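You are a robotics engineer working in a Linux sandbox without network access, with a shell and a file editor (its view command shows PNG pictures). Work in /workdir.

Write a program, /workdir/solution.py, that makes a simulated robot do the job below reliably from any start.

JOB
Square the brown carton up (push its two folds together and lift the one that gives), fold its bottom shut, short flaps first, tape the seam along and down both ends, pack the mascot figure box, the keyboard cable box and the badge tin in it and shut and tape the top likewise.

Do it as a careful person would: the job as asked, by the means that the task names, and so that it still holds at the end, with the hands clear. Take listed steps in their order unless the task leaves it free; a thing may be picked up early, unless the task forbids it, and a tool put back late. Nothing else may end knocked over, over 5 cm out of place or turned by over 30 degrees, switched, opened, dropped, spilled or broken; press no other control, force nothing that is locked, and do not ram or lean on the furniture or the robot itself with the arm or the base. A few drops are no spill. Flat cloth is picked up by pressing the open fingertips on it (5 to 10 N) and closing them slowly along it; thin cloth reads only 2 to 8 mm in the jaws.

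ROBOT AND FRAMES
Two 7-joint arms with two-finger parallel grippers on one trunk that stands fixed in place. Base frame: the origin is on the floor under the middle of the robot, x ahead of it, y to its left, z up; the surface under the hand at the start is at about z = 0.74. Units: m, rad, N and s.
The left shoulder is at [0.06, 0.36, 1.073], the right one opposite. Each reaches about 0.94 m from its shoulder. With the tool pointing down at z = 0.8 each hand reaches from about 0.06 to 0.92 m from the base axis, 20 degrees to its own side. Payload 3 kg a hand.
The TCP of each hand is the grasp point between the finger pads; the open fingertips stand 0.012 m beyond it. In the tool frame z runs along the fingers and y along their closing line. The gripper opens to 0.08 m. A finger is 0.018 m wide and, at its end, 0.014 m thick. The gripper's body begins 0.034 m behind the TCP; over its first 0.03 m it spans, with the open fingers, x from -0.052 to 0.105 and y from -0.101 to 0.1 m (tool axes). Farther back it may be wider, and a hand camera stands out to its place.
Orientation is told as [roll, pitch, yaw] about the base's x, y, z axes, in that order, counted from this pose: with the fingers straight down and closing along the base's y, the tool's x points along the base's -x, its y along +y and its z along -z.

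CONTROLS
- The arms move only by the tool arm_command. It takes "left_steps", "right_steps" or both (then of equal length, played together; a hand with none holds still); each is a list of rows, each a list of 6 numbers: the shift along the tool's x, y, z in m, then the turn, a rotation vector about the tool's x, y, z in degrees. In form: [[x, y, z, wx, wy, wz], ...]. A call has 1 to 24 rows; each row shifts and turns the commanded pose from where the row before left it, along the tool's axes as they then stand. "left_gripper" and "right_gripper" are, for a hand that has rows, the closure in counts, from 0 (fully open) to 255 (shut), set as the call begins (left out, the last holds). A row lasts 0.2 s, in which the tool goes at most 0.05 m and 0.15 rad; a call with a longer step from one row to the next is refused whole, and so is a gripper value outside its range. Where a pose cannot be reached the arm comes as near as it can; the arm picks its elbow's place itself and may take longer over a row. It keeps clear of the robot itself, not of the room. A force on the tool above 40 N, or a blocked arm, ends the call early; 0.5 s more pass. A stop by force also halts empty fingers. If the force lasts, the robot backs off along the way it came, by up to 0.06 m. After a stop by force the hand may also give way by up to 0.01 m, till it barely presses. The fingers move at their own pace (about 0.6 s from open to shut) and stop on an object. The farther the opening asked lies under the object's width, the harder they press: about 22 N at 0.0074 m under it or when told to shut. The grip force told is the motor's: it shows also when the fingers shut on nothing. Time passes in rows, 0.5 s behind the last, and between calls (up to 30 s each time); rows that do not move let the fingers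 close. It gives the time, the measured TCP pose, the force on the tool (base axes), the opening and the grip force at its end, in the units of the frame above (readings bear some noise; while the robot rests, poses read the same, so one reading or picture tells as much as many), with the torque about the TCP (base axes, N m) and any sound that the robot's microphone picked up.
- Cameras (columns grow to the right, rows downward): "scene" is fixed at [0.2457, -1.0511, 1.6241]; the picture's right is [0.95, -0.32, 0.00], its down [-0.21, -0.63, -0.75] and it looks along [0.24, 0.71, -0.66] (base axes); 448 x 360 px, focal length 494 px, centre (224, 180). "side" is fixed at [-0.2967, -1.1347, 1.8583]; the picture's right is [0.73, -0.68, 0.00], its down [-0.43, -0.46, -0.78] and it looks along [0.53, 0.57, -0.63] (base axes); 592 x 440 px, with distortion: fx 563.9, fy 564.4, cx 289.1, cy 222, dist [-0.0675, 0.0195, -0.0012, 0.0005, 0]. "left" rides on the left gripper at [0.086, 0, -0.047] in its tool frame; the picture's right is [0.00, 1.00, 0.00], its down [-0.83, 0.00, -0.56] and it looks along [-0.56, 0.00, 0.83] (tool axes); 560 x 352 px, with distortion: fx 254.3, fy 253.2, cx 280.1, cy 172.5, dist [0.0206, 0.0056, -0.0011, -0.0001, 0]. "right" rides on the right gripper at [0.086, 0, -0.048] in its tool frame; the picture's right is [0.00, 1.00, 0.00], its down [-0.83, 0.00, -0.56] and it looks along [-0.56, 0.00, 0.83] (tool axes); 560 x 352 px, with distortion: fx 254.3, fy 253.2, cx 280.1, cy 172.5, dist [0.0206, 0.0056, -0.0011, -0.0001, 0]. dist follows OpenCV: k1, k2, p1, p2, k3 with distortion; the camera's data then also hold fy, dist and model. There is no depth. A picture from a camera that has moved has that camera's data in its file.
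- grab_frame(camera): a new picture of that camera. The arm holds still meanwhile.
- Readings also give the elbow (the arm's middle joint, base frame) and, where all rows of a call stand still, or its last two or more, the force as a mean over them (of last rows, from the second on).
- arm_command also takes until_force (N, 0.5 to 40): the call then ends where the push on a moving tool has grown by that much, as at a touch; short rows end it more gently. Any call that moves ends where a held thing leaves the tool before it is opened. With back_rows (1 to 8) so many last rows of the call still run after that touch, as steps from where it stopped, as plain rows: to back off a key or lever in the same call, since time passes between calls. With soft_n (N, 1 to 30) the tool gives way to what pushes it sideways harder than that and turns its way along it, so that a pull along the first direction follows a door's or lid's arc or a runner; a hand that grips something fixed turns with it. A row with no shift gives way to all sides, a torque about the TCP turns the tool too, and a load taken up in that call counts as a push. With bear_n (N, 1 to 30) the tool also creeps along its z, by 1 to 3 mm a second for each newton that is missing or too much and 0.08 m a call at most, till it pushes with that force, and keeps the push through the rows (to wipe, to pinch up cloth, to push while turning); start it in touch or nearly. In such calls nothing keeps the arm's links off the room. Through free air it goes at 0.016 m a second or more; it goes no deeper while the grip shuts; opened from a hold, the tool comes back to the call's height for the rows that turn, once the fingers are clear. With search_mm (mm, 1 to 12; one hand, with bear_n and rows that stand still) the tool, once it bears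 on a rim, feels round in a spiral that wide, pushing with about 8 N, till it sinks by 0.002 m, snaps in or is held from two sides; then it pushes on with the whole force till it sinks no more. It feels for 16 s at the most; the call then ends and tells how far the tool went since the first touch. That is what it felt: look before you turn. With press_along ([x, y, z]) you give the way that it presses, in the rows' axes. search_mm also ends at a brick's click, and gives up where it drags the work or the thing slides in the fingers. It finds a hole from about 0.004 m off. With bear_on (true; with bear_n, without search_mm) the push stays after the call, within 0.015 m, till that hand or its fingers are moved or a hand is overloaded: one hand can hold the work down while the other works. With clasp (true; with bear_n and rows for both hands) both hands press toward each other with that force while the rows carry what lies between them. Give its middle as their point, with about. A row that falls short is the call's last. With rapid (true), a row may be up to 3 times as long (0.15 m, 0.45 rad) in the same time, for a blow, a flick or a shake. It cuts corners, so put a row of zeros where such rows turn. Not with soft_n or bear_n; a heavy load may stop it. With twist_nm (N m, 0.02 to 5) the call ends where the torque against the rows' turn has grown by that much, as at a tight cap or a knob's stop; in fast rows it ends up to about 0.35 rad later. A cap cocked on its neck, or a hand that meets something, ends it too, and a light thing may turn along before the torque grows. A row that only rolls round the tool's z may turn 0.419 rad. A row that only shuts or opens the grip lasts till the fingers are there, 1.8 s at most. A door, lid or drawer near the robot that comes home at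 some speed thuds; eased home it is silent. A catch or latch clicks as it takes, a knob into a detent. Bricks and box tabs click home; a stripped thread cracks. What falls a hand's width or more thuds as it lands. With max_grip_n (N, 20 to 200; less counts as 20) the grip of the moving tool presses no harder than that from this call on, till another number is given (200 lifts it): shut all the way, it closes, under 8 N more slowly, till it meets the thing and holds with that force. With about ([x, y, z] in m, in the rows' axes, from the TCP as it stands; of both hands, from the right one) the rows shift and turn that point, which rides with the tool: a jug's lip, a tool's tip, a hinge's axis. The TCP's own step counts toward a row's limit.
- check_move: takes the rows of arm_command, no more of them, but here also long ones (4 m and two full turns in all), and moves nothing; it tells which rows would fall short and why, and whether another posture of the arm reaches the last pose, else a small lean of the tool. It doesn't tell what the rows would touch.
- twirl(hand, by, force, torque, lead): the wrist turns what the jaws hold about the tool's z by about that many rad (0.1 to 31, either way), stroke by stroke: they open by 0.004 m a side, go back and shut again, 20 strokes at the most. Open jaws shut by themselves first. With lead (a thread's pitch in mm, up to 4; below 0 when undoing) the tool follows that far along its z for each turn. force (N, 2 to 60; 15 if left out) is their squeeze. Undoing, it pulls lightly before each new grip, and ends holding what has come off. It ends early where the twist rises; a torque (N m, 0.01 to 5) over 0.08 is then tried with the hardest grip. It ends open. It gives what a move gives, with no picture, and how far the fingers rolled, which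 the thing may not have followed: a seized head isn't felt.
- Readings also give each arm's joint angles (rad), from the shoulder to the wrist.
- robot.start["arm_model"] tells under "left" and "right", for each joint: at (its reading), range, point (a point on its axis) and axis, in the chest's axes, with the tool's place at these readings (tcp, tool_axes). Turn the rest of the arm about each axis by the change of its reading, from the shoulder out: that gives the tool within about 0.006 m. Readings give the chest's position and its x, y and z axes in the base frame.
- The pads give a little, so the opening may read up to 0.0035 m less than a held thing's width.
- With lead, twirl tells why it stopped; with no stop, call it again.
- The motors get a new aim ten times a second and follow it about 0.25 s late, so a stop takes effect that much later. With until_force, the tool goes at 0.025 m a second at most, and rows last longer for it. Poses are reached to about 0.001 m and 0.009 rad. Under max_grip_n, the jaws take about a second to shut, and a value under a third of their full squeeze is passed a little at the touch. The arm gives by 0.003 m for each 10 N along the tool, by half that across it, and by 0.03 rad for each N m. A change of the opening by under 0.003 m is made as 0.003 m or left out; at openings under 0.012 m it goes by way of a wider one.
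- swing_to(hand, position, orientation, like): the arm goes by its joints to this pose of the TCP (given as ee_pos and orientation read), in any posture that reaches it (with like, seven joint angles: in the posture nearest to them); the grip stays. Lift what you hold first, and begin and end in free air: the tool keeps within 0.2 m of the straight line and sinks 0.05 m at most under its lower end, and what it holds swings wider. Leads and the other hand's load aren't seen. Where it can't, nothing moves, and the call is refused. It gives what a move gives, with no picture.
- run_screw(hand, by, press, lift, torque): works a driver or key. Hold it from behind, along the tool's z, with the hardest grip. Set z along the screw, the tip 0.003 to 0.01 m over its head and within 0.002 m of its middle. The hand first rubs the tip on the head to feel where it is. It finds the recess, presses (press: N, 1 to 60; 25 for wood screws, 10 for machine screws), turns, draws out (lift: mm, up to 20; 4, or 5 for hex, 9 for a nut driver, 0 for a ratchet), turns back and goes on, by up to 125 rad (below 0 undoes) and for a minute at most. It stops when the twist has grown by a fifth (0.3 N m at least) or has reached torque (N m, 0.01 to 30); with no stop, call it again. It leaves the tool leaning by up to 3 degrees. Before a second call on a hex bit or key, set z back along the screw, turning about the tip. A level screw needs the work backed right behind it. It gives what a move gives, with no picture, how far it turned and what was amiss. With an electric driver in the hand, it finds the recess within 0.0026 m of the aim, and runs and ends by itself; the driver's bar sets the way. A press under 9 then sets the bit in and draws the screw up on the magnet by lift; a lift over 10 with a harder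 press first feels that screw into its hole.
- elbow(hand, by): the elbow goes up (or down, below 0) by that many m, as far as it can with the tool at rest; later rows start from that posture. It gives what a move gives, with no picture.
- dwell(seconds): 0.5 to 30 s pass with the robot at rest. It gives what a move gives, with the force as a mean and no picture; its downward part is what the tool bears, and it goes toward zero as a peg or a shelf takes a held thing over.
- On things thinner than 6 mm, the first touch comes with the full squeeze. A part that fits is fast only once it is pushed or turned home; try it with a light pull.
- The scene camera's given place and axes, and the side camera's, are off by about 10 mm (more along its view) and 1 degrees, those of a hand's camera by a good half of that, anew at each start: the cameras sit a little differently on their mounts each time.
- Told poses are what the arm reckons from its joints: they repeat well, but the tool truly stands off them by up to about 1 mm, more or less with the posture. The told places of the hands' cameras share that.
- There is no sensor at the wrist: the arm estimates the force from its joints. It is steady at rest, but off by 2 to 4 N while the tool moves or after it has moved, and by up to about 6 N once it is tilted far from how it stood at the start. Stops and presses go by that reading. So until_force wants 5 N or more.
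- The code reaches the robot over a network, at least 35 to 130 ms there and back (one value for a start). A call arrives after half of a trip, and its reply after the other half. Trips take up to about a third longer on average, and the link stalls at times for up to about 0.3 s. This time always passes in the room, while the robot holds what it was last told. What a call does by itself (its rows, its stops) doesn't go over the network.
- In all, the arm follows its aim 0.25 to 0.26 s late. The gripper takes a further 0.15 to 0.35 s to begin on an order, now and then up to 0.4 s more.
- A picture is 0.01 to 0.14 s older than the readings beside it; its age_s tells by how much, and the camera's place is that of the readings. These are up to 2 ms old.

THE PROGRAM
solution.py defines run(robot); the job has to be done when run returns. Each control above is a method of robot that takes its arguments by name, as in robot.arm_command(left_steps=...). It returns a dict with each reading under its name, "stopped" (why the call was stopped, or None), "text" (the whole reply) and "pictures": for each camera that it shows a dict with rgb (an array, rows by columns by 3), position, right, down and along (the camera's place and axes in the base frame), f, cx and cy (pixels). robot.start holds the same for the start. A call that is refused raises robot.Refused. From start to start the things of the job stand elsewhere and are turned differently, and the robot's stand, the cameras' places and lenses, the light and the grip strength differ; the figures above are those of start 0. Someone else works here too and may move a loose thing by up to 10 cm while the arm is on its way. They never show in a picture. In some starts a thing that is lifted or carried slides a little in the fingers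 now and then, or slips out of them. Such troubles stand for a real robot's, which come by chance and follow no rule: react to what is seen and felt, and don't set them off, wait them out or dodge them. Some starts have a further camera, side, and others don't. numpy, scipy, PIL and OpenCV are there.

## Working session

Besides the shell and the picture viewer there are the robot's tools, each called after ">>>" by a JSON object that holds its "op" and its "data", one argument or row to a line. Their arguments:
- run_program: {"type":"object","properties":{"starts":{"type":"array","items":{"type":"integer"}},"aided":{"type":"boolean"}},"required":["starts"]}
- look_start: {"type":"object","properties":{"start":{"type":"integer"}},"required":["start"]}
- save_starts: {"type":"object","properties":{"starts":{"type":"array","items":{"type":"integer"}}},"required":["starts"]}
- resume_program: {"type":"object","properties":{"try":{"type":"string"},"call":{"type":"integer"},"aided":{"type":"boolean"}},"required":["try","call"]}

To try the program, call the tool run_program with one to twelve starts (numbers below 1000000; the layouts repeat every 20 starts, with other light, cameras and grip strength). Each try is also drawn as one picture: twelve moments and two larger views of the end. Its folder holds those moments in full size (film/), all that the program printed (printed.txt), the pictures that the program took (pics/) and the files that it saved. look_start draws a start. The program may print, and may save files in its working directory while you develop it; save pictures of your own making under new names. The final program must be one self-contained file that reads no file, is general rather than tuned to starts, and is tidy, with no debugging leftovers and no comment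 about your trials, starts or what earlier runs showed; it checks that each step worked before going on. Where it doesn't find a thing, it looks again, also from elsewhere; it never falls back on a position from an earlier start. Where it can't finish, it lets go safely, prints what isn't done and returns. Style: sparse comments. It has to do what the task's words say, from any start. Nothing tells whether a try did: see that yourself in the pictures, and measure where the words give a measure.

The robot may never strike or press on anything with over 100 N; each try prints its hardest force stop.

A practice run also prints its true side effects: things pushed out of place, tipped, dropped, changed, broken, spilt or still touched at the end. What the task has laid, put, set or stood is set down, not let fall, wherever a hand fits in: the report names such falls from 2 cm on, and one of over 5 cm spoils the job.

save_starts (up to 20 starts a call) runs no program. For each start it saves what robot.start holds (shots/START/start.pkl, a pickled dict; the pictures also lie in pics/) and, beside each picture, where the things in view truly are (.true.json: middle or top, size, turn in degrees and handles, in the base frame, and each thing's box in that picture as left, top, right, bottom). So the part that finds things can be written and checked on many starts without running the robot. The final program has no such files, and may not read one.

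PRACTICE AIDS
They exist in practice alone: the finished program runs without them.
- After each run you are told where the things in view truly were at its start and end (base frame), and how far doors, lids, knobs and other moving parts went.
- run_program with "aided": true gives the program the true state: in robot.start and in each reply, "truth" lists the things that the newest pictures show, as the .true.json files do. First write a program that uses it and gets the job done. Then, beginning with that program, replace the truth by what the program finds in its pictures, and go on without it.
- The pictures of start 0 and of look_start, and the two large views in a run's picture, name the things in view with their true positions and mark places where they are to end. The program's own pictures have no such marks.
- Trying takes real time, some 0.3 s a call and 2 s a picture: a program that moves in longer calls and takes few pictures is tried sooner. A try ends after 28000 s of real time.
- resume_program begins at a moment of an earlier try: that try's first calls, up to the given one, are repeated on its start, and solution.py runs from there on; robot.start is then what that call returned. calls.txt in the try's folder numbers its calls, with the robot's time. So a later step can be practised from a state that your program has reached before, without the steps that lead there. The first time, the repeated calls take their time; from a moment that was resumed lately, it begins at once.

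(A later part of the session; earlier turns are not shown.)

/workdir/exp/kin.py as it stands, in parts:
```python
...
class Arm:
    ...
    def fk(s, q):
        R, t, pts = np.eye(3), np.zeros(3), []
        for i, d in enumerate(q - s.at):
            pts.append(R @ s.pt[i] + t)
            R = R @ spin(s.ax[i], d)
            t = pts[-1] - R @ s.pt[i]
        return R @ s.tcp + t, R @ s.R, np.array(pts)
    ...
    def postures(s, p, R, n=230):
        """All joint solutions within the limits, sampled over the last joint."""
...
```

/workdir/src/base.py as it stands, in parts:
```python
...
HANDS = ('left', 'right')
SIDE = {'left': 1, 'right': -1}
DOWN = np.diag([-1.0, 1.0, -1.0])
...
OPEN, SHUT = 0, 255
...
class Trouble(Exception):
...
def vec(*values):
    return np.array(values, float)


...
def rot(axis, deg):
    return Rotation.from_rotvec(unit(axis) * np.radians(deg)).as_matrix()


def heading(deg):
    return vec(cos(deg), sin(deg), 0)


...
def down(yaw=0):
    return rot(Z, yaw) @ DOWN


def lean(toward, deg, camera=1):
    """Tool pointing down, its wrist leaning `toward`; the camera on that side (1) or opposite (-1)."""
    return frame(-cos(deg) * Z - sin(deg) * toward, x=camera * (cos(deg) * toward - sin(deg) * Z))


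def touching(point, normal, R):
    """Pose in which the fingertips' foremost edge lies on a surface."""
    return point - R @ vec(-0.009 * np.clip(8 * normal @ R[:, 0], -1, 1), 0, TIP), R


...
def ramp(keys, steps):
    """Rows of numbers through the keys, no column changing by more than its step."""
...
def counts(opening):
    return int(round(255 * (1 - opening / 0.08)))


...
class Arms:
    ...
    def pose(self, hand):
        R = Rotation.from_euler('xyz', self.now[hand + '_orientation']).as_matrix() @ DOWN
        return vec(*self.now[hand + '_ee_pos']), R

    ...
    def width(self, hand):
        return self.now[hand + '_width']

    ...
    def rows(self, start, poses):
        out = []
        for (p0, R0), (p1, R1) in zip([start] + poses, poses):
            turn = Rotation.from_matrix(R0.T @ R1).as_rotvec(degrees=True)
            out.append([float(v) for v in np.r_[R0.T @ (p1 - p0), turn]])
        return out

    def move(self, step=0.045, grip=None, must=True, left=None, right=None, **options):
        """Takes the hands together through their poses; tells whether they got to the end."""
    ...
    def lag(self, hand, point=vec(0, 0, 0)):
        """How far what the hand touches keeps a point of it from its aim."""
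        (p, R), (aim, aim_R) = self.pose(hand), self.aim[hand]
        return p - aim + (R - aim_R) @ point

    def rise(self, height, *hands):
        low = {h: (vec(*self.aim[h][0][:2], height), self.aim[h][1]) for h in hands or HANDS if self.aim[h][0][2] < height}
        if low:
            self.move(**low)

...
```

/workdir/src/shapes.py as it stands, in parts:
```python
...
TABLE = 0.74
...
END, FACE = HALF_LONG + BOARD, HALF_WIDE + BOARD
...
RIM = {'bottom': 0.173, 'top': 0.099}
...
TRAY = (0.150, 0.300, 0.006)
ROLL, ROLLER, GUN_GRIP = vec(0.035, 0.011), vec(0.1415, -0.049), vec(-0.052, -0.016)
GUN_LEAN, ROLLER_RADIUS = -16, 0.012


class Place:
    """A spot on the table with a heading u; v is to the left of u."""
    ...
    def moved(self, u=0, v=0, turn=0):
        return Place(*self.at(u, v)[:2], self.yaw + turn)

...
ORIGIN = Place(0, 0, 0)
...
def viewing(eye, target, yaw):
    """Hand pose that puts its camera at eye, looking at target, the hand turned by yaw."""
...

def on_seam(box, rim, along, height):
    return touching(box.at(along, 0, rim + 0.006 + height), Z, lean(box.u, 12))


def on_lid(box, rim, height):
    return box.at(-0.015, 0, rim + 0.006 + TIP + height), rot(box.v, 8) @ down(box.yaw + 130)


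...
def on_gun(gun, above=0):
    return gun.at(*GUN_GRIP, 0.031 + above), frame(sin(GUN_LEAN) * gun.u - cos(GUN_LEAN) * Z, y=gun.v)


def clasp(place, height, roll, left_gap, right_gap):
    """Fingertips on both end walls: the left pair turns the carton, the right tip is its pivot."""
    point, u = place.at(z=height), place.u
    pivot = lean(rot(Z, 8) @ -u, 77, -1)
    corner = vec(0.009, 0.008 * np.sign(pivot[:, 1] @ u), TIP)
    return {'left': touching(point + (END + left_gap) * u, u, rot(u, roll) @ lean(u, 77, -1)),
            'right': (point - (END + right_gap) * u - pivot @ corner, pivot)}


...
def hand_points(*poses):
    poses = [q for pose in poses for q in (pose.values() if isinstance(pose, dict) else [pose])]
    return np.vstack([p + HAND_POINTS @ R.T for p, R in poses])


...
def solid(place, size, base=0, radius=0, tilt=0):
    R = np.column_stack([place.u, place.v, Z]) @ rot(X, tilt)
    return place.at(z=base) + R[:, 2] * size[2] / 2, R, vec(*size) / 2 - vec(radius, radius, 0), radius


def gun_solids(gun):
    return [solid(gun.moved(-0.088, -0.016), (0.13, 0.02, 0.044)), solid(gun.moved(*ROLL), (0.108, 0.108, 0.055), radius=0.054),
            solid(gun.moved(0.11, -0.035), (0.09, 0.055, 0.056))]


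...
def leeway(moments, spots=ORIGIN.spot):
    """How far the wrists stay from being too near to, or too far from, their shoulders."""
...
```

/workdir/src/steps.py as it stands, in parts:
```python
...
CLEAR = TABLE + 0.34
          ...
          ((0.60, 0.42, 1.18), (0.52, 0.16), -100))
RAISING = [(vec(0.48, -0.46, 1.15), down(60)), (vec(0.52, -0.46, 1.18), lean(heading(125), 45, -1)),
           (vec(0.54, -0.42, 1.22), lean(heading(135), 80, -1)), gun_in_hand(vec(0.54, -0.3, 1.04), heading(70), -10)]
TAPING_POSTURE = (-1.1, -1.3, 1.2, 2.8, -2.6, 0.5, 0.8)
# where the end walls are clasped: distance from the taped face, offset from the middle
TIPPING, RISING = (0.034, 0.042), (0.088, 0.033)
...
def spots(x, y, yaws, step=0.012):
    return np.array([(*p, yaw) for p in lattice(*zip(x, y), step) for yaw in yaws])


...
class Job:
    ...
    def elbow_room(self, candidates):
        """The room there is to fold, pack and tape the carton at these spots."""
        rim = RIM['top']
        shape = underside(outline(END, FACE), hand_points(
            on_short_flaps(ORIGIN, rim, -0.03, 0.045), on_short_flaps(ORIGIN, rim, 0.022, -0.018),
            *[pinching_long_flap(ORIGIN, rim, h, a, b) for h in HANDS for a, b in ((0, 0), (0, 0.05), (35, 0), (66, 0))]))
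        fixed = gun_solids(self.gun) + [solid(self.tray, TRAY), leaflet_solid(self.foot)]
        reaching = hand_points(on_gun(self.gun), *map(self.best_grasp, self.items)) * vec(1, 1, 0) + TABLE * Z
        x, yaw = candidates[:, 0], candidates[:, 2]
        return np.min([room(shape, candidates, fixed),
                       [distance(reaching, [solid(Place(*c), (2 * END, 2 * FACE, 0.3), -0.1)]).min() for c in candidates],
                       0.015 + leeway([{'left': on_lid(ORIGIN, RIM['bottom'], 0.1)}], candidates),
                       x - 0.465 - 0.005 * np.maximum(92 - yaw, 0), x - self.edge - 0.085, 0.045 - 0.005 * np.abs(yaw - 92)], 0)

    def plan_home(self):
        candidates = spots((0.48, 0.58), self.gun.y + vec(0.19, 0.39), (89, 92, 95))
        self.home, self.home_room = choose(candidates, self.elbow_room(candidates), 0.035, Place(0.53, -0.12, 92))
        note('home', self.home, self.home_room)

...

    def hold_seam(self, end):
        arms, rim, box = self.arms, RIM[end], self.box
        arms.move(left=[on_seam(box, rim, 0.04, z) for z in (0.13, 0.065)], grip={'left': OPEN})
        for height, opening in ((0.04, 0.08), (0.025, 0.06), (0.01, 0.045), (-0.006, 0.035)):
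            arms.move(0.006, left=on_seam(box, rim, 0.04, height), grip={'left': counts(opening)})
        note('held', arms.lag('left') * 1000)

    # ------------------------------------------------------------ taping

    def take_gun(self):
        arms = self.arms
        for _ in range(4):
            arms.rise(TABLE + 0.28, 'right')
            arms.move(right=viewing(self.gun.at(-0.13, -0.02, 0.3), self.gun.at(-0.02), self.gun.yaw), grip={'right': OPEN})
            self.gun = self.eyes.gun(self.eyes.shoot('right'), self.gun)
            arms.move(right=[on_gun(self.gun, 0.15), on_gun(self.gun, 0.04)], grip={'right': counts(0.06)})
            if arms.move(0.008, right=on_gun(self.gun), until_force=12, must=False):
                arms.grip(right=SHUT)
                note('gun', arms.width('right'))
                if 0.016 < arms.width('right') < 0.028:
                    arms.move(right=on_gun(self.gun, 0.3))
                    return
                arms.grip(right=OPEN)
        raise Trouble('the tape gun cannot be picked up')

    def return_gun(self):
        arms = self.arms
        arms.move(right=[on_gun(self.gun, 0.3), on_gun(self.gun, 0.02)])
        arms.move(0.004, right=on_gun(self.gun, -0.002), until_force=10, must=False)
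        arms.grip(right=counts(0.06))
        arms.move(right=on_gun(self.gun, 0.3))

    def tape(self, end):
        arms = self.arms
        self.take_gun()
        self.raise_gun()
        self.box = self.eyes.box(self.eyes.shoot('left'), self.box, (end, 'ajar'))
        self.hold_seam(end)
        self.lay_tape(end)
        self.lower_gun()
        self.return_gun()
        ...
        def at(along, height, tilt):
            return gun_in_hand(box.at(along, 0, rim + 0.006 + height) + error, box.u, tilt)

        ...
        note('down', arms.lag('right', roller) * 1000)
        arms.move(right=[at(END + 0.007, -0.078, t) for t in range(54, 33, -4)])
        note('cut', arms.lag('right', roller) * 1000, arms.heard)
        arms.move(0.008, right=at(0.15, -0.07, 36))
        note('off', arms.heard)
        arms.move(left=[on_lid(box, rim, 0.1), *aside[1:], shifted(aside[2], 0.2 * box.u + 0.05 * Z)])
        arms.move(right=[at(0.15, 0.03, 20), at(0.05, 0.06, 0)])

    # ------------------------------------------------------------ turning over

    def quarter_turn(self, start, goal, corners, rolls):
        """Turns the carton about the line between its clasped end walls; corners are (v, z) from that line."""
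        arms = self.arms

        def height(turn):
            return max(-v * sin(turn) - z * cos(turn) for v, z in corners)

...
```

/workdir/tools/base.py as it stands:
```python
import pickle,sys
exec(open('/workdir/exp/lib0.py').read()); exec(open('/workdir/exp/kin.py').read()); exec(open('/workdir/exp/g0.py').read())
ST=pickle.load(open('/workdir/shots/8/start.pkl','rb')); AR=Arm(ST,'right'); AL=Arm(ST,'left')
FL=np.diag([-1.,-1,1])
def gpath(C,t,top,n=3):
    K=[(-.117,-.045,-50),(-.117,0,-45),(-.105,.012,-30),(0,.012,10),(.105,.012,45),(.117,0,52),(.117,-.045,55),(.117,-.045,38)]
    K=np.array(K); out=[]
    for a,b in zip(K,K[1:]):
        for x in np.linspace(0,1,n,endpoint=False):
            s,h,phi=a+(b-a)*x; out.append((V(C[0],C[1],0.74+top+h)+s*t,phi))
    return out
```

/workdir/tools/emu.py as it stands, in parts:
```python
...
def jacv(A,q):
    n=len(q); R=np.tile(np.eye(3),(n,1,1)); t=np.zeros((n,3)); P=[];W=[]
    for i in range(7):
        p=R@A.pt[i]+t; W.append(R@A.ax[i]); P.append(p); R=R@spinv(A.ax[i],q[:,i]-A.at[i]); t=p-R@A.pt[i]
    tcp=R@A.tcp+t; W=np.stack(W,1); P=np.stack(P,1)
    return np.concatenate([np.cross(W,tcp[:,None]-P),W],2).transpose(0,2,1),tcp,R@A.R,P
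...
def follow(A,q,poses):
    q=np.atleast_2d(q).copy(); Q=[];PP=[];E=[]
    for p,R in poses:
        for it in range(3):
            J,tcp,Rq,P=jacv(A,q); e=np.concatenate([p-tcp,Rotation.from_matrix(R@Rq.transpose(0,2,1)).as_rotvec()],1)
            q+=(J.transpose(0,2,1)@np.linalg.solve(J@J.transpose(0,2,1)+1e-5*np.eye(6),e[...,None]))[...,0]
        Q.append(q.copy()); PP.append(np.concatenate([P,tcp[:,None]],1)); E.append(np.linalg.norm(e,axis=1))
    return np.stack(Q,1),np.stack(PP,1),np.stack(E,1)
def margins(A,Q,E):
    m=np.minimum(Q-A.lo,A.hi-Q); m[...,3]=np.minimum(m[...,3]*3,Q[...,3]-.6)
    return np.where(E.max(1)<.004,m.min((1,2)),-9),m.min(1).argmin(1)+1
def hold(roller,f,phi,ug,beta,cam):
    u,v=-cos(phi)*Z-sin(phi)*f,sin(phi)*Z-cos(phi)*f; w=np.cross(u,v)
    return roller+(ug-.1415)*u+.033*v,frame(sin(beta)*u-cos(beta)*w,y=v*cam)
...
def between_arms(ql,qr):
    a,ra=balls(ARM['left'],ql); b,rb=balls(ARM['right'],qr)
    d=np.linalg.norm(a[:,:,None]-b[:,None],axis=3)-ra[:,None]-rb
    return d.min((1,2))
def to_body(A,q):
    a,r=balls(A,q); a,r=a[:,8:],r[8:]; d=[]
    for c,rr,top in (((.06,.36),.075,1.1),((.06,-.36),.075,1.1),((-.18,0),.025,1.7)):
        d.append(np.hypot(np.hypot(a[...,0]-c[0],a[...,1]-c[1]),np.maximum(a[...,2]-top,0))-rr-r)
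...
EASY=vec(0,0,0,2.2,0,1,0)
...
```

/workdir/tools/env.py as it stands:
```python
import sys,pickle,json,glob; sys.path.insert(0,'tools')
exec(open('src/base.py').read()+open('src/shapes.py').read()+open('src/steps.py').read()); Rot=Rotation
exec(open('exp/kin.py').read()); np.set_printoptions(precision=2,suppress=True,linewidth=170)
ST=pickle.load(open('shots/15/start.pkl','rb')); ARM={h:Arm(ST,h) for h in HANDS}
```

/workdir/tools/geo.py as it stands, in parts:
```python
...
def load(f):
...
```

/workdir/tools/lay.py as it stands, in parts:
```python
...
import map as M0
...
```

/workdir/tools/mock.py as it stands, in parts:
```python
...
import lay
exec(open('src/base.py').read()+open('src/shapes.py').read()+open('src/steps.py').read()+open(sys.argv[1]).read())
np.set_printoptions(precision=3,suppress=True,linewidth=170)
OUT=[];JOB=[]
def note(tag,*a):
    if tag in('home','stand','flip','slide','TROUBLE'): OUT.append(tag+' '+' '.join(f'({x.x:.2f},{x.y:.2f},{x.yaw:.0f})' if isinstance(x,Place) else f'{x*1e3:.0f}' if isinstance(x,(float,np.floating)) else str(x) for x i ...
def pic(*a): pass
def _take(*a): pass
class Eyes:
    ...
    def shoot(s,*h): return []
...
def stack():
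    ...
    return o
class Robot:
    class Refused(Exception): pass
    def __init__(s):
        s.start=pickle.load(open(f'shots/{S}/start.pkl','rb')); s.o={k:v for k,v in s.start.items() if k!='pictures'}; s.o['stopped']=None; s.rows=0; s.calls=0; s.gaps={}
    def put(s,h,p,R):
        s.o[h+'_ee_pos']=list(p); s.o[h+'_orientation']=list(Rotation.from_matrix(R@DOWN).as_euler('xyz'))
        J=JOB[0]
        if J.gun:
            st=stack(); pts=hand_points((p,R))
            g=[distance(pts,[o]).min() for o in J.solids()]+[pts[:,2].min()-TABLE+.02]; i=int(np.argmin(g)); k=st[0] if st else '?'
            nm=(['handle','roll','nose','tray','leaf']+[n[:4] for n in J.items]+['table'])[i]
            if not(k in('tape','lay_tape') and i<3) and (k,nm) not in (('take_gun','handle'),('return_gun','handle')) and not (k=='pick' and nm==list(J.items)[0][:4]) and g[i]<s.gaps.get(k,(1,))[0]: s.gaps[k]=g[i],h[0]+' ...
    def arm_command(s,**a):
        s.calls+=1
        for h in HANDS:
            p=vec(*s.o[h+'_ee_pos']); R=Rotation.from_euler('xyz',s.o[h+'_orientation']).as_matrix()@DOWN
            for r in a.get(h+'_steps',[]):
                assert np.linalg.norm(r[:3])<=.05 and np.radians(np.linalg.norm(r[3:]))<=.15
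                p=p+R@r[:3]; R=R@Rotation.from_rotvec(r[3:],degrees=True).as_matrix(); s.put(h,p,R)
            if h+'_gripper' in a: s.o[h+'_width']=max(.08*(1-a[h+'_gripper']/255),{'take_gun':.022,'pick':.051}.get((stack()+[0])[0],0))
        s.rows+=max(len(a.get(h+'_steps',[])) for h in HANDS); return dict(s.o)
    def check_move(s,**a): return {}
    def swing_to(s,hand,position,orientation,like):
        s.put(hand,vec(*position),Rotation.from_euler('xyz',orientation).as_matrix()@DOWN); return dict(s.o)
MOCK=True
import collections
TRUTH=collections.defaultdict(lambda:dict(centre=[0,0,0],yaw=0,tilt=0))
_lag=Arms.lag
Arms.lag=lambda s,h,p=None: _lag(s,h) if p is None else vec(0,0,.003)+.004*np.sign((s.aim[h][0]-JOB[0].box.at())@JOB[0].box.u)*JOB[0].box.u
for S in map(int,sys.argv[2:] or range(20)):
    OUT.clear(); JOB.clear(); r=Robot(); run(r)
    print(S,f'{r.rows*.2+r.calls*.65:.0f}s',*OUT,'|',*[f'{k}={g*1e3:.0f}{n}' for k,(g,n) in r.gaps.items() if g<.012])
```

```bash
cd /workdir; python3 - <<'P'
import re
s=open('src/shapes.py').read()
s=s.replace("""ROLL, ROLLER, GUN_GRIP = vec(0.035, 0.011), vec(0.1415, -0.049), vec(-0.052, -0.016)
GUN_LEAN, ROLLER_RADIUS = -16, 0.012
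""","""# in the frame of the lying tape gun: x toward its nose, z up from the table
ROLL, ROLLER, NOSE, HANDLE = vec(0.035, 0.011, 0.03), vec(0.1415, -0.049, 0.029), vec(0.152, 0, 0), vec(-0.114, -0.016, 0.032)
GUN_GRIP = HANDLE, lean(-X, 51, -1)
""")
a=s.index("def on_seam"); b=s.index("def clasp")
s=s[:a]+'''def on_lid(box, rim, aside, height):
    """Left fingertips across the seam (aside = 0), or beside it on the far flap (aside = 1)."""
    point = box.at(0.04, -0.062 * aside, rim + 0.006 + height)
    return touching(point, Z, lean(heading(box.yaw - 45 - 35 * aside), 22 + 8 * aside))


def compose(a, b):
    return a[0] + a[1] @ b[0], a[1] @ b[1]


def gun_on_nose(gun, raised=0, above=0):
    """Pose of the tape gun with its tail raised from the table by an angle."""
    R = rot(Z, gun.yaw) @ rot(Y, raised)
    return gun.at(*NOSE[:2], above) - R @ NOSE, R


def gun_hanging(roller, travel, tilt=0):
    """Pose of the tape gun with its roller at a point and its handle tilted toward the travel."""
    R = rot(Z, travel + 90) @ rot(X, tilt) @ rot(Y, 90)
    return roller - R @ ROLLER, R


'''+s[b:]
s=s.replace("solid(gun.moved(*ROLL)","solid(gun.moved(*ROLL[:2])")
open('src/shapes.py','w').write(s)
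s=open('src/steps.py').read()
a=s.index("RAISING = "); b=s.index("# where the end walls")
s=s[:a]+s[b:]
s=s.replace("hand_points(on_gun(self.gun), *map","hand_points(compose(gun_on_nose(self.gun), GUN_GRIP), *map")
s=s.replace("""0.015 + leeway([{'left': on_lid(ORIGIN, RIM['bottom'], 0.1)}], candidates),
                       x - 0.465 - 0.005 * np.maximum(92 - yaw, 0), x - self.edge - 0.085, 0.045 - 0.005 * np.abs(yaw - 92)], 0)""",
"""0.015 + leeway([{'left': on_lid(ORIGIN, RIM['bottom'], 1, 0)}], candidates),
                       x - 0.43, x - self.edge - 0.1, 0.045 - 0.005 * np.abs(yaw - 124)], 0)""")
s=s.replace("spots((0.48, 0.58), self.gun.y + vec(0.19, 0.39), (89, 92, 95))","spots((0.45, 0.58), self.gun.y + vec(0.19, 0.39), (122, 124, 126))").replace("Place(0.53, -0.12, 92))","Place(0.51, -0.17, 124))")
a=s.index("    def hold_seam"); b=s.index("    # ------------------------------------------------------------ turning over")
s=s[:a]+'''    def hold_seam(self, end):
        arms, rim, box = self.arms, RIM[end], self.box
        arms.move(left=[on_lid(box, rim, 0, z) for z in (0.13, 0.065)], grip={'left': OPEN})
        for height, opening in ((0.04, 0.08), (0.025, 0.07), (0.01, 0.055), (-0.008, 0.04)):
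            arms.move(0.006, left=on_lid(box, rim, 0, height), grip={'left': counts(opening)})
        note('held', arms.lag('left') * 1000)

    # ------------------------------------------------------------ taping

    def with_gun(self, *poses):
        return [compose(pose, self.hold) for pose in poses]

    def take_gun(self):
        arms, self.hold = self.arms, GUN_GRIP
        for _ in range(4):
            arms.rise(TABLE + 0.28, 'right')
            arms.move(right=[(vec(0.5, -0.48, CLEAR), down(90)), viewing(self.gun.at(0.03, 0, 0.3), self.gun.at(-0.02), self.gun.yaw + 180)],
                      grip={'right': OPEN})
            self.gun = self.eyes.gun(self.eyes.shoot('right'), self.gun)
            arms.move(right=self.with_gun(*[gun_on_nose(self.gun, 0, z) for z in (0.15, 0.035)]), grip={'right': counts(0.06)})
            if arms.move(0.008, right=self.with_gun(gun_on_nose(self.gun)), until_force=12, must=False):
                arms.grip(right=SHUT)
                note('gun', arms.width('right'))
                if 0.016 < arms.width('right') < 0.028:
                    return
                arms.grip(right=OPEN)
        raise Trouble('the tape gun cannot be picked up')

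    def gun_path(self):
        """From lying on the table, over standing on its nose, to hanging beside the carton."""
        gun, box = self.gun, self.box
        start, end = gun.at(0.1, -0.04, 0.06), box.at(-0.2, 0, 0.24)
        turn = box.yaw - gun.yaw - 270
        return ([gun_on_nose(gun, a, 0.001 * (a > 0)) for a in range(0, 76, 5)] + [gun_on_nose(gun.moved(-0.02), 80, 0.03)]
                + [gun_hanging(start + (end - start) * vec(k ** 0.5, k * k, k), gun.yaw - 90 + k * turn, -10 * k)
                   for k in np.linspace(0.05, 1, 12)])

    def return_gun(self):
        arms, path = self.arms, self.gun_path()[::-1]
        arms.move(0.03, right=self.with_gun(*path[:13]))
        arms.move(0.02, right=self.with_gun(*path[13:]))
        note('laid', arms.lag('right') * 1000)
        arms.grip(right=counts(0.06))
        arms.move(right=self.with_gun(gun_on_nose(self.gun, 0, 0.2)) + [(vec(0.5, -0.48, CLEAR), down(90))])

    def tape(self, end):
        arms = self.arms
        self.take_gun()
        arms.move(0.03, right=self.with_gun(*self.gun_path()[:17]))
        self.gun_state('stood')
        arms.move(0.03, right=self.with_gun(*self.gun_path()[17:]))
        self.gun_state('hung')
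        self.hold_seam(end)
        self.lay_tape(end)
        self.gun_state('done')
        self.return_gun()

    def gun_state(self, tag):
        pic(self.arms, 'side', 'scene'); t = TRUTH['red tape gun']; p, R = self.arms.pose('right')
        note(tag, (self.hold[1] @ R.T @ (vec(*t['centre']) - p) + self.hold[0]) * 1000, self.arms.width('right') * 1000, self.arms.heard)
        self.arms.heard = ''

    def lay_tape(self, end):
        """Up the right end wall, along the seam, down the left end wall, and cuts the tape there."""
        arms, rim, box = self.arms, RIM[end], self.box

        def roll(step, *keys):
            arms.move(step, right=self.with_gun(*[gun_hanging(box.at(s, 0, rim + 0.006 + h), box.yaw, tilt) for s, h, tilt in
                                                  ramp(keys, (0.05, 0.05, 5))[1:]]))
            self.gun_state(str(keys[-1]))

        wall = END + 0.002
        roll(0.03, (-0.2, 0.06, -10), (-0.17, 0.02, -30), (-0.145, -0.055, -48))
        roll(0.005, (-0.145, -0.055, -48), (-wall, -0.055, -48))
        roll(0.008, (-wall, -0.055, -48), (-wall, -0.03, -44))
        roll(0.008, (-wall, -0.03, -44), (-wall, -0.004, -40), (-wall + 0.002, 0.003, -34), (-0.1, 0.006, -26), (-0.07, 0.007, -12))
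        arms.move(0.008, left=[on_lid(box, rim, k, -0.009) for k in np.linspace(0.1, 1, 10)])
        note('aside', arms.lag('left') * 1000)
        roll(0.012, (-0.07, 0.007, -12), (0.04, 0.006, 20), (0.095, 0.004, 45))
        roll(0.006, (0.095, 0.004, 45), (0.106, 0.002, 54), (wall, -0.004, 56), (wall, -0.015, 56))
        roll(0.008, (wall, -0.015, 56), (wall, -0.078, 56))
        roll(0.008, (wall, -0.078, 56), (wall + 0.003, -0.078, 35))
        roll(0.008, (wall + 0.003, -0.078, 35), (0.15, -0.07, 36))
        arms.move(left=[on_lid(box, rim, 1, 0.1), (box.at(0.05, -0.25, 0.36), down(-60))])
        roll(0.03, (0.15, -0.07, 36), (0.15, 0.04, 20), (0.05, 0.06, 0))

'''+s[b:]
open('src/steps.py','w').write(s)
s=open('tools/mock.py').read()
s=s.replace("def pic(*a): pass","def pic(*a): pass\nJob.gun_state=lambda *a: None")
s=s.replace("(k in('tape','lay_tape') and i<3)","(k in('tape','lay_tape','roll') and i<3)")
a=s.index("_lag=Arms.lag"); b=s.index("for S in map")
s=s[:a]+s[b:]
open('tools/mock.py','w').write(s)
P
python3 - <<'P'
exec(open('/workdir/tools/emu.py').read())
a=compose(gun_hanging(vec(.5,0,.9),120,-30),(vec(-.112,-.016,.029),lean(-X,51,-1))); b=hold(vec(.5,0,.9),heading(120),-30,-.112,51,-1)
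print(a,b)
P
sed -n 1,6p src/shapes.py
```

```text
(array([ 0.58, -0.13,  1.1 ]), array([[-0.83, -0.43,  0.35],
       [-0.12,  0.75,  0.65],
       [-0.55,  0.5 , -0.67]])) (array([ 0.58, -0.13,  1.1 ]), array([[-0.83, -0.43,  0.35],
       [-0.12,  0.75,  0.65],
       [-0.55,  0.5 , -0.67]]))


# ---------------------------------------------------------------- the things, and the hands' poses on them

TABLE = 0.74
HALF_LONG, HALF_WIDE, WALL, FLAP, BOARD = 0.105, 0.075, 0.101, 0.076, 0.0036
```

```bash
cd /workdir; python3 - <<'P'
s=open('tools/mock.py').read()
s=s.replace("exec(open('src/base.py').read()+open('src/shapes.py').read()+open('src/steps.py').read()+open(sys.argv[1]).read())","exec(open('tools/emu.py').read()+open(sys.argv[1]).read())")
s=s.replace("s.calls=0; s.gaps={}","s.calls=0; s.gaps={}; s.q={h:vec(*s.o[h+'_joint angles'])[None] for h in HANDS}; s.lim={}; s.near={}")
a=s.index("    def arm_command"); b=s.index("    def check_move")
s=s[:a]+'''    def arm_command(s,**a):
        s.calls+=1; n=max(len(a.get(h+'_steps',[])) for h in HANDS); QQ={}; k=(stack()+['?'])[0]
        for h in HANDS:
            p=vec(*s.o[h+'_ee_pos']); R=Rotation.from_euler('xyz',s.o[h+'_orientation']).as_matrix()@DOWN; path=[]
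            for r in a.get(h+'_steps',[]):
                assert np.linalg.norm(r[:3])<=.05 and np.radians(np.linalg.norm(r[3:]))<=.15
                p=p+R@r[:3]; R=R@Rotation.from_rotvec(r[3:],degrees=True).as_matrix(); s.put(h,p,R); path.append((p,R))
            QQ[h]=s.q[h].repeat(n,0)
            if path:
                Q,_,E=follow(ARM[h],s.q[h],path); m,j=margins(ARM[h],Q,E); QQ[h]=Q[0]; s.q[h]=Q[:,-1]
                if m[0]<s.lim.get(k,(9,))[0]: s.lim[k]=m[0],f'{h[0]}q{j[0]}'
                if m[0]<-.5: s.reset(h,p,R)
                s.o[h+'_joint angles']=list(s.q[h][0])
                g=to_body(ARM[h],Q[0]).min()
                if g<s.near.get(k,(9,))[0]: s.near[k]=g,h[0]+'body'
            if h+'_gripper' in a: s.o[h+'_width']=max(.08*(1-a[h+'_gripper']/255),{'take_gun':.022,'pick':.051}.get(k,0))
        g=between_arms(QQ['left'],QQ['right']).min()
        if g<s.near.get(k,(9,))[0]: s.near[k]=g,'arms'
        s.rows+=n; return dict(s.o)
    def reset(s,h,p,R,like=EASY):
        q=ARM[h].postures(p,R)
        if len(q): s.q[h]=q[np.linalg.norm(q-like,axis=1).argmin()][None]; s.o[h+'_joint angles']=list(s.q[h][0])
'''+s[b:]
s=s.replace("s.put(hand,vec(*position),Rotation.from_euler('xyz',orientation).as_matrix()@DOWN); return dict(s.o)","pose=vec(*position),Rotation.from_euler('xyz',orientation).as_matrix()@DOWN; s.put(hand,*pose); s.reset(hand,*pose,vec(*like)); return dict(s.o)")
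s=s.replace("if g<.012])","if g<.012],'|',*[f'{k}={m:.2f}{n}' for k,(m,n) in r.lim.items() if m<.12],'|',*[f'{k}={g*1e3:.0f}{n}' for k,(g,n) in r.near.items() if g<.015])")
open('tools/mock.py','w').write(s)
P
time python3 tools/mock.py exp/m2.py 0 1 15
```

```text
0 505s home (0.49,-0.25,122) 35 slide (0.58,-0.24,-85) stand (0.51,-0.21,-95) 24 flip (0.55,-0.21,102) 16 flip (0.65,-0.22,82) 24 | slide=3r:roll square_up=5r:roll | look_at_box=-9.00lq4 fold_long_flaps=-9.00lq7 take_gun=-0.86rq7 tape=-2.77rq7 return_gun=-2.11rq7 turn_over=-0.70lq7 quarter_turn=-9.00lq5 pick=-9.00lq7 pack=-9.00lq4 | look_at_flat=5arms look_at_box=-98arms carry=-53arms fold_long_flaps=-52arms tape=-33arms pick=-114lbody pack=5lbody
1 501s home (0.53,-0.14,122) 33 stand (0.52,-0.12,-100) 30 flip (0.51,-0.09,107) 18 flip (0.57,-0.08,107) 34 | square_up=8l:masc | look_at_box=-9.00lq4 fold_long_flaps=-9.00lq7 take_gun=-9.00rq7 tape=-9.00rq7 return_gun=-9.00rq4 turn_over=-0.35lq7 quarter_turn=-9.00lq6 pick=-9.00lq4 pack=-9.00lq4 | look_at_box=-3arms carry=13arms fold_long_flaps=-11arms
15 533s home (0.45,-0.29,122) 9 slide (0.38,-0.24,-51) slide (0.37,-0.24,-75) slide (0.37,-0.23,-75) stand (0.36,-0.22,-100) 20 flip (0.49,-0.17,97) 18 flip (0.61,-0.18,77) 18 | slide=3r:roll square_up=6r:roll | look_at_flat=-9.00rq4 slide=-9.00rq4 square_up=0.09lq2 look_at_box=-9.00lq1 fold_long_flaps=-9.00lq7 take_gun=-9.00rq6 tape=-9.00rq7 lay_tape=0.08rq2 return_gun=-9.00rq7 turn_over=-0.92lq7 quarter_turn=-9.00lq5 pick=-9.00lq4 pack=-9.00lq4 | look_at_box=-94arms carry=-66arms fold_long_flaps=-39arms take_gun=-44rbody return_gun=-32rbody pick=-104lbody pack=3arms
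real	0m31.055s
user	0m31.057s
sys	0m0.149s
```

```bash
cd /workdir; python3 - <<'P'
s=open('tools/emu.py').read()
s=s.replace("""        for it in range(3):
            J,tcp,Rq,P=jacv(A,q); e=np.concatenate([p-tcp,Rotation.from_matrix(R@Rq.transpose(0,2,1)).as_rotvec()],1)
            q+=(J.transpose(0,2,1)@np.linalg.solve(J@J.transpose(0,2,1)+1e-5*np.eye(6),e[...,None]))[...,0]
""","""        for it in range(5):
            J,tcp,Rq,P=jacv(A,q); e=np.concatenate([p-tcp,Rotation.from_matrix(R@Rq.transpose(0,2,1)).as_rotvec()],1)
            Ji=J.transpose(0,2,1)@np.linalg.inv(J@J.transpose(0,2,1)+1e-5*np.eye(6)); dq=(Ji@e[...,None])[...,0]
            push=np.maximum(0,A.lo+.3-q)-np.maximum(0,q-A.hi+.3); push[:,3]=0
            if it>=2 and (it==4 or not push.any()) and np.abs(e).max()<1e-3: break
            if it<3:
                nl=push-(Ji@(J@push[...,None]))[...,0]; dq+=nl*np.minimum(.6,.05/(np.linalg.norm(nl,axis=1,keepdims=True)+1e-9))
            q+=dq*np.minimum(1,.3/(np.abs(dq).max(1,keepdims=True)+1e-9))
""")
open('tools/emu.py','w').write(s)
P
cat > tools/ik2.py <<'P'
exec(open('tools/emu.py').read())
# replay real calls through the emulator
S=int(sys.argv[1].split('start')[1]); st=pickle.load(open(f'shots/{S%20}/start.pkl','rb')); A=Arm(st,'right')
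q=None
for l in open(f'runs/{sys.argv[1]}/rows.jsonl'):
    n,a,q0,q1,dt,r=json.loads(l); rows=a.get('right_steps')
    if not rows: q=None; continue
    if q is None: q=vec(*q0['right'])[None]
    p,R,_=A.fk(vec(*q0['right'])); path=[]
    for x in rows: p=p+R@x[:3]; R=R@Rotation.from_rotvec(x[3:],degrees=True).as_matrix(); path.append((p,R))
    q=follow(A,q,path)[0][:,-1]
    if len(rows)>6: print(len(rows),vec(*q1['right']),q[0]-q1['right'])
P
python3 tools/ik2.py 059_start0 | head -40
```

```text
8 [-0.31  0.36 -0.07  2.33 -0.18  0.71 -0.4 ] [-0.01 -0.    0.01  0.   -0.01 -0.01  0.  ]
19 [-0.23  0.36  0.13  2.08  1.71  1.76  0.72] [-0.01  0.    0.02  0.   -0.01 -0.01  0.  ]
10 [-0.23  0.8   0.15  1.8   1.73  1.64  1.07] [ 0.02 -0.01 -0.02  0.01  0.01  0.01  0.01]
23 [-0.32 -0.1  -0.04  2.15 -0.15  1.34 -0.48] [ 0.01 -0.   -0.01  0.   -0.   -0.    0.  ]
15 [-0.31  0.45 -0.07  2.32 -0.2   0.62 -0.38] [-0.   -0.    0.    0.    0.    0.01 -0.  ]
13 [ 0.01 -0.28 -0.2   2.42 -0.07  0.99 -1.9 ] [-0.01 -0.    0.01  0.    0.   -0.01  0.01]
16 [ 0.89 -1.24 -2.13  2.55 -2.25  0.22 -2.68] [ 0.72  0.59 -0.47  0.2   1.42 -0.83 -0.99]
18 [ 0.98  0.03 -0.94  1.96  0.88  1.19 -1.79] [-0.94  0.61  0.84 -0.85 -3.17 -2.61  3.27]
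10 [-0.15  0.75  0.21  1.3   0.69  1.5  -1.44] [-0.51  0.3   0.84  0.03 -0.66 -0.15  0.34]
23 [ 0.25 -0.92 -1.01  2.86 -0.47  0.34 -3.65] [-2.85  2.43  2.88 -0.1  -0.81  0.49  0.52]
15 [ 0.87 -1.39 -2.2   2.51 -2.31  0.27 -2.76] [-3.23  2.87  3.16  0.04  0.09  0.13 -0.16]
13 [ 0.71 -0.42 -0.86  2.41 -0.36  1.05 -1.67] [-3.05  0.89  3.06 -0.   -0.06  0.02  0.05]
```

```bash
cd /workdir; python3 - <<'P'
s=open('tools/mock.py').read()
s=s.replace("                if m[0]<-.5: s.reset(h,p,R)","                if V and m[0]<.12: print('  ',where(),h,f'{m[0]:.2f} q{j[0]}',Q[0,0],'->',Q[0,-1],p)\n                if m[0]<-.5: s.reset(h,p,R)")
s=s.replace("        if g<s.near.get(k,(9,))[0]: s.near[k]=g,'arms'","        if g<s.near.get(k,(9,))[0]: s.near[k]=g,'arms'\n        if V and g<.01: print('  ',where(),f'arms {g*1e3:.0f}',s.q['left'][0],s.q['right'][0])")
s=s.replace("class Robot:","""import os; V=os.environ.get('V'); OFF=len((open('src/base.py').read()+open('src/shapes.py').read()).split('\\n'))-1
def where():
    f=sys._getframe(1); o=[]
    while f:
        if hasattr(Job,f.f_code.co_name) and f.f_code.co_name!='run': o.append(f'{f.f_code.co_name}:{f.f_lineno-OFF}')
        f=f.f_back
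    return '<'.join(o[:2])
class Robot:""")
s=s.replace("np.set_printoptions(precision=3","np.set_printoptions(precision=2")
s=s.replace("    def check_move","    def elbow(s,hand,by):\n        A=ARM[hand]; q=s.q[hand]; p,R,P=A.fk(q[0]); z0=P[3,2]\n        for i in range(60):\n            J,_,_,P=jacv(A,q); N=np.linalg.svd(J[0])[2][-1]; d=jacv(A,q+.01*N)[3][0,3]-P[0,3]; sg=np.sign(d[2]*by) if i else (np.sign(d[2]*by) if abs(d[2])>3e-4 else np.sign(d[1]*SIDE[hand]))\n            if i and sg*N@last<0 and (by>0): break\n            if i and by<0: sg=np.sign(N@last)\n            last=sg*N; q=follow(A,q+.04*last,[(p,R)])[0][:,0]\n            if abs(P[0,3,2]-z0)>=abs(by): break\n        s.q[hand]=q; s.o[hand+'_joint angles']=list(q[0]); return dict(s.o)\n    def check_move")
open('tools/mock.py','w').write(s)
P
V=1 python3 tools/mock.py exp/m2.py 1 | cut -c1-190 | head -60
```

```text
   look_at_box:67<bring_home:184 arms 4 [ 0.43  0.46  0.62  1.5  -0.28  1.27  0.07] [-0.39 -0.56  0.3   2.45  0.29  1.35 -0.59]
   fold_long_flaps:212 left -0.24 q7 [ 0.05 -0.14  0.62  2.08  0.3   1.16  0.32] -> [-0.35 -0.08  0.92  2.43  2.35  0.65  0.6 ] [0.52 0.02 1.04]
   fold_long_flaps:217 left -0.10 q5 [-0.25  0.3   0.87  2.24  2.55  0.54  0.12] -> [ 0.09  0.22  0.6   2.33  2.97  0.69 -0.68] [ 0.52 -0.04  0.97]
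   fold_long_flaps:217 arms 8 [ 0.09  0.22  0.6   2.33  2.97  0.69 -0.68] [-0.36  0.1   0.79  2.41 -0.12  0.66 -0.04]
   fold_long_flaps:219 arms -11 [ 0.09  0.22  0.6   2.33  2.97  0.69 -0.68] [-0.38 -0.22  0.78  2.26  0.18  1.05 -0.27]
   fold_long_flaps:221 left -0.30 q5 [ 0.13  0.23  0.57  2.35  3.02  0.73 -0.81] -> [ 0.2   0.29  0.54  2.42  3.16  0.97 -1.33] [ 0.5  -0.05  0.94]
   fold_long_flaps:227 left -0.28 q5 [ 0.16  0.27  0.57  2.4   3.14  0.91 -1.21] -> [ 0.08  0.23  0.61  2.33  2.97  0.68 -0.68] [ 0.52 -0.04  0.97]
   fold_long_flaps:228 left -0.10 q5 [ 0.09  0.22  0.59  2.33  2.97  0.69 -0.67] -> [ 0.11  0.22  0.58  2.33  2.97  0.69 -0.67] [ 0.52 -0.04  0.97]
   fold_long_flaps:229 left -0.09 q5 [ 0.1   0.17  0.57  2.39  2.95  0.71 -0.64] -> [ 0.09  0.08  0.56  2.5   2.91  0.75 -0.57] [0.49 0.   0.97]
   fold_long_flaps:230 left -0.03 q5 [ 0.09 -0.01  0.57  2.49  2.89  0.67 -0.49] -> [ 0.04 -0.25  0.64  2.18  0.16  1.17  0.61] [0.43 0.03 1.11]
   take_gun:249<tape:280 right -0.30 q7 [-0.45 -0.54  0.48  2.41  0.37  1.33 -0.65] -> [-0.1   0.01  0.03  2.51  0.55  0.24 -3.95] [ 0.59 -0.42  0.96]
   take_gun:252<tape:280 right -2.37 q7 [-0.09  0.    0.06  2.54  1.12  0.15 -4.48] -> [-0.09  0.3  -0.18  2.58  2.47  0.69 -6.02] [ 0.51 -0.45  0.81]
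   tape:281 right -0.60 q7 [-0.15  0.41 -0.13  2.54  2.52  0.76  0.2 ] -> [ 0.23  1.19 -1.07  0.45  0.73  2.18  2.67] [ 0.73 -0.4   1.04]
   tape:283 right -9.00 q4 [-0.02  1.16  0.05  0.25 -0.17  2.32 -3.36] -> [ 0.16  1.5   0.58 -1.03 -0.15  2.11 -0.58] [ 0.68 -0.38  1.23]
   return_gun:272<tape:288 right -0.07 q4 [ 0.07 -0.48  0.29  2.36  0.46  0.61 -0.47] -> [-0.17  0.93 -0.03  0.53  0.5   2.22 -2.24] [ 0.71 -0.38  1.12]
   return_gun:272<tape:288 right -9.00 q4 [-0.26  0.82  0.3   0.75  0.17  2.13 -2.34] -> [ 0.03  1.   -0.13  0.56 -0.04  2.07 -3.45] [ 0.73 -0.4   1.04]
   return_gun:273<tape:288 right -0.32 q7 [-0.09  0.85  0.13  0.88 -0.2   1.88 -3.36] -> [-1.23  0.39  0.97  2.71  0.11 -0.27 -3.85] [ 0.53 -0.45  0.86]
   return_gun:273<tape:288 right -0.41 q6 [-1.19  0.45  0.89  2.73 -0.02 -0.36 -3.79] -> [-0.84  0.86  0.32  2.62 -0.53 -0.98 -3.61] [ 0.51 -0.45  0.77]
   return_gun:275<tape:288 right -0.41 q6 [-0.84  0.86  0.32  2.62 -0.53 -0.98 -3.61] -> [-0.84  0.86  0.32  2.62 -0.53 -0.98 -3.61] [ 0.51 -0.45  0.77]
   return_gun:276<tape:288 right -0.66 q6 [-0.88  0.71  0.36  2.7  -0.54 -0.93 -3.56] -> [-2.53 -0.45  1.99  1.74 -2.7  -1.24  0.92] [ 0.5  -0.48  1.08]
   turn_over:357 left -0.15 q7 [ 0.25 -0.14  0.44  2.1   0.27  1.14  0.34] -> [-0.26 -0.59  0.9   2.46  0.88  0.82  2.22] [0.43 0.03 1.1 ]
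   quarter_turn:332<turn_over:358 left -0.41 q5 [-0.28 -0.63  0.98  2.52  1.07  0.7   2.06] -> [-0.79 -0.99  1.86  2.58  3.28  0.99  0.12] [ 0.43 -0.04  0.92]
   quarter_turn:333<turn_over:358 left -0.44 q5 [-0.86 -0.91  1.91  2.57  3.29  1.02  0.02] -> [-1.05 -0.77  2.06  2.55  3.3   1.09 -0.16] [ 0.43 -0.04  0.88]
   quarter_turn:334<turn_over:358 left -0.41 q5 [-1.13 -0.69  2.11  2.54  3.28  1.1  -0.25] -> [-1.71 -0.41  2.59  2.49  3.18  1.1  -0.6 ] [ 0.44 -0.06  0.88]
   quarter_turn:337<turn_over:358 left -0.31 q5 [-1.73 -0.38  2.61  2.5   3.17  1.09 -0.62] -> [-2.19 -0.53  2.57  2.38  2.14  1.47  1.21] [0.5  0.02 0.87]
   quarter_turn:333<turn_over:360 left 0.10 q5 [-2.03 -0.44  2.6   2.66  2.73  1.57 -1.33] -> [-2.05 -0.54  2.65  2.62  2.76  1.63 -1.33] [0.45 0.02 0.85]
   quarter_turn:334<turn_over:360 left 0.06 q5 [-2.05 -0.54  2.66  2.61  2.77  1.62 -1.33] -> [-2.03 -0.55  2.67  2.57  2.8   1.59 -1.32] [0.46 0.   0.85]
   quarter_turn:337<turn_over:360 left 0.07 q5 [-2.03 -0.53  2.66  2.58  2.79  1.58 -1.32] -> [-2.14 -0.58  2.58  2.4   2.33  1.38  0.39] [0.51 0.03 0.84]
   look_at_box:67<bring_home:184 arms -3 [ 0.57  0.43  0.43  1.5  -0.18  1.25  0.02] [ 0.06 -0.58 -0.03  2.49  0.13  1.31 -0.37]
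   look_at_box:70<bring_home:184 arms 4 [ 0.35 -0.12  0.35  2.08  0.22  1.16  0.24] [ 0.11 -0.49  0.04  2.42  0.18  1.27 -0.28]
   pack:408 left -9.00 q4 [0.46 0.53 0.37 1.59 0.24 1.01 1.08] -> [0.55 1.06 0.38 0.6  0.04 1.93 0.84] [ 0.56 -0.15  1.01]
   pick:381<pack:400 left -9.00 q4 [0.61 1.2  0.38 0.3  0.02 2.07 0.85] -> [0.61 1.2  0.38 0.3  0.02 2.07 0.85] [ 0.56 -0.15  1.02]
   pick:382<pack:400 left -9.00 q4 [ 0.57  1.04  0.38  0.6  -0.01  1.92  0.72] -> [ 0.37  1.81  0.13 -0.74 -0.46  2.12 -1.44] [0.7  0.23 0.97]
   pack:408 left -9.00 q4 [0.62 0.78 0.24 1.1  0.11 1.67 1.31] -> [0.63 1.25 0.33 0.23 0.05 2.1  0.85] [ 0.56 -0.15  1.01]
   pick:381<pack:400 left -9.00 q4 [0.57 1.09 0.36 0.53 0.05 1.97 0.84] -> [0.57 1.09 0.36 0.53 0.05 1.97 0.84] [ 0.56 -0.15  1.02]
   pick:382<pack:400 left -9.00 q4 [ 0.65  1.23  0.34  0.23 -0.01  2.09  0.72] -> [-0.14  0.76  0.54  1.38 -0.57  0.89 -2.46] [0.81 0.18 0.97]
   pack:408 left -9.00 q4 [0.61 0.56 0.19 1.48 0.26 1.2  1.12] -> [0.6  1.08 0.26 0.53 0.13 1.96 0.82] [ 0.56 -0.15  1.01]
   look_at_box:67<bring_home:184 left -9.00 q4 [0.63 1.21 0.3  0.23 0.1  2.13 0.85] -> [0.57 1.01 0.33 0.53 0.09 2.03 0.86] [ 0.56 -0.15  1.08]
   fold_long_flaps:212 left -0.34 q7 [ 0.28 -0.12  0.4   2.09  0.26  1.14  0.34] -> [-0.04  0.14  0.58  2.42  2.46  0.7   0.32] [0.52 0.02 0.96]
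   fold_long_flaps:217 left -0.10 q5 [0.05 0.41 0.54 2.24 2.58 0.69 0.04] -> [ 0.26  0.39  0.41  2.33  2.96  0.85 -0.73] [ 0.52 -0.04  0.89]
   fold_long_flaps:219 arms -11 [ 0.26  0.39  0.41  2.33  2.96  0.85 -0.73] [ 0.25 -0.06  0.18  2.36  0.01  0.84 -0.14]
   fold_long_flaps:221 left -0.24 q5 [ 0.28  0.4   0.41  2.34  3.01  0.9  -0.86] -> [ 0.22  0.51  0.49  2.38  3.1   1.13 -1.4 ] [ 0.5  -0.05  0.87]
   fold_long_flaps:227 left -0.22 q5 [ 0.12  0.51  0.58  2.38  3.08  1.07 -1.32] -> [-0.13  0.51  0.78  2.32  2.95  0.81 -0.93] [ 0.52 -0.04  0.89]
   fold_long_flaps:228 left -0.09 q5 [-0.13  0.51  0.78  2.32  2.95  0.81 -0.93] -> [-0.14  0.51  0.78  2.32  2.95  0.81 -0.93] [ 0.52 -0.04  0.89]
   fold_long_flaps:229 left -0.08 q5 [-0.17  0.48  0.8   2.37  2.94  0.83 -0.91] -> [-0.24  0.41  0.83  2.48  2.9   0.88 -0.86] [0.49 0.   0.89]
   fold_long_flaps:230 left -0.06 q5 [-0.28  0.29  0.89  2.49  2.92  0.82 -0.78] -> [-0.44 -0.3   1.13  2.29  0.32  1.01  0.49] [0.43 0.03 1.04]
   take_gun:249<tape:280 right -0.33 q7 [ 0.17 -0.47 -0.05  2.42  0.11  1.27 -0.42] -> [ 0.71  0.02 -0.78  2.51  0.59  0.25 -3.98] [ 0.59 -0.42  0.96]
   take_gun:252<tape:280 right -2.17 q7 [ 0.72  0.01 -0.75  2.54  1.13  0.15 -4.49] -> [ 0.66  0.45 -0.86  2.62  2.47  0.87 -5.77] [ 0.51 -0.45  0.81]
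   tape:281 right -0.60 q7 [-0.15  0.41 -0.13  2.54  2.52  0.76  0.2 ] -> [ 0.23  1.19 -1.07  0.45  0.73  2.18  2.67] [ 0.73 -0.4   1.04]
   tape:283 right -9.00 q4 [-0.02  1.16  0.05  0.25 -0.17  2.32 -3.36] -> [ 0.16  1.5   0.58 -1.03 -0.15  2.11 -0.58] [ 0.68 -0.38  1.23]
   return_gun:272<tape:288 right -9.00 q4 [-0.18  0.92 -0.01  0.53  0.48  2.22 -2.23] -> [ 0.03  1.01 -0.15  0.56 -0.02  2.07 -3.45] [ 0.73 -0.4   1.04]
   return_gun:273<tape:288 right -0.32 q7 [-0.09  0.85  0.13  0.88 -0.2   1.88 -3.36] -> [-1.23  0.39  0.97  2.71  0.11 -0.27 -3.85] [ 0.53 -0.45  0.86]
   return_gun:273<tape:288 right -0.41 q6 [-1.19  0.45  0.89  2.73 -0.02 -0.36 -3.79] -> [-0.84  0.86  0.32  2.62 -0.53 -0.98 -3.61] [ 0.51 -0.45  0.77]
   return_gun:275<tape:288 right -0.41 q6 [-0.84  0.86  0.32  2.62 -0.53 -0.98 -3.61] -> [-0.84  0.86  0.32  2.62 -0.53 -0.98 -3.61] [ 0.51 -0.45  0.77]
   return_gun:276<tape:288 right -0.66 q6 [-0.88  0.71  0.36  2.7  -0.54 -0.93 -3.56] -> [-2.53 -0.45  1.99  1.74 -2.7  -1.24  0.92] [ 0.5  -0.48  1.08]
1 501s home (0.53,-0.14,122) 33 stand (0.52,-0.12,-100) 30 flip (0.51,-0.09,107) 18 flip (0.57,-0.08,107) 34 | square_up=8l:masc | look_at_box=-9.00lq4 fold_long_flaps=-0.34lq7 take_gun=-2.3
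```

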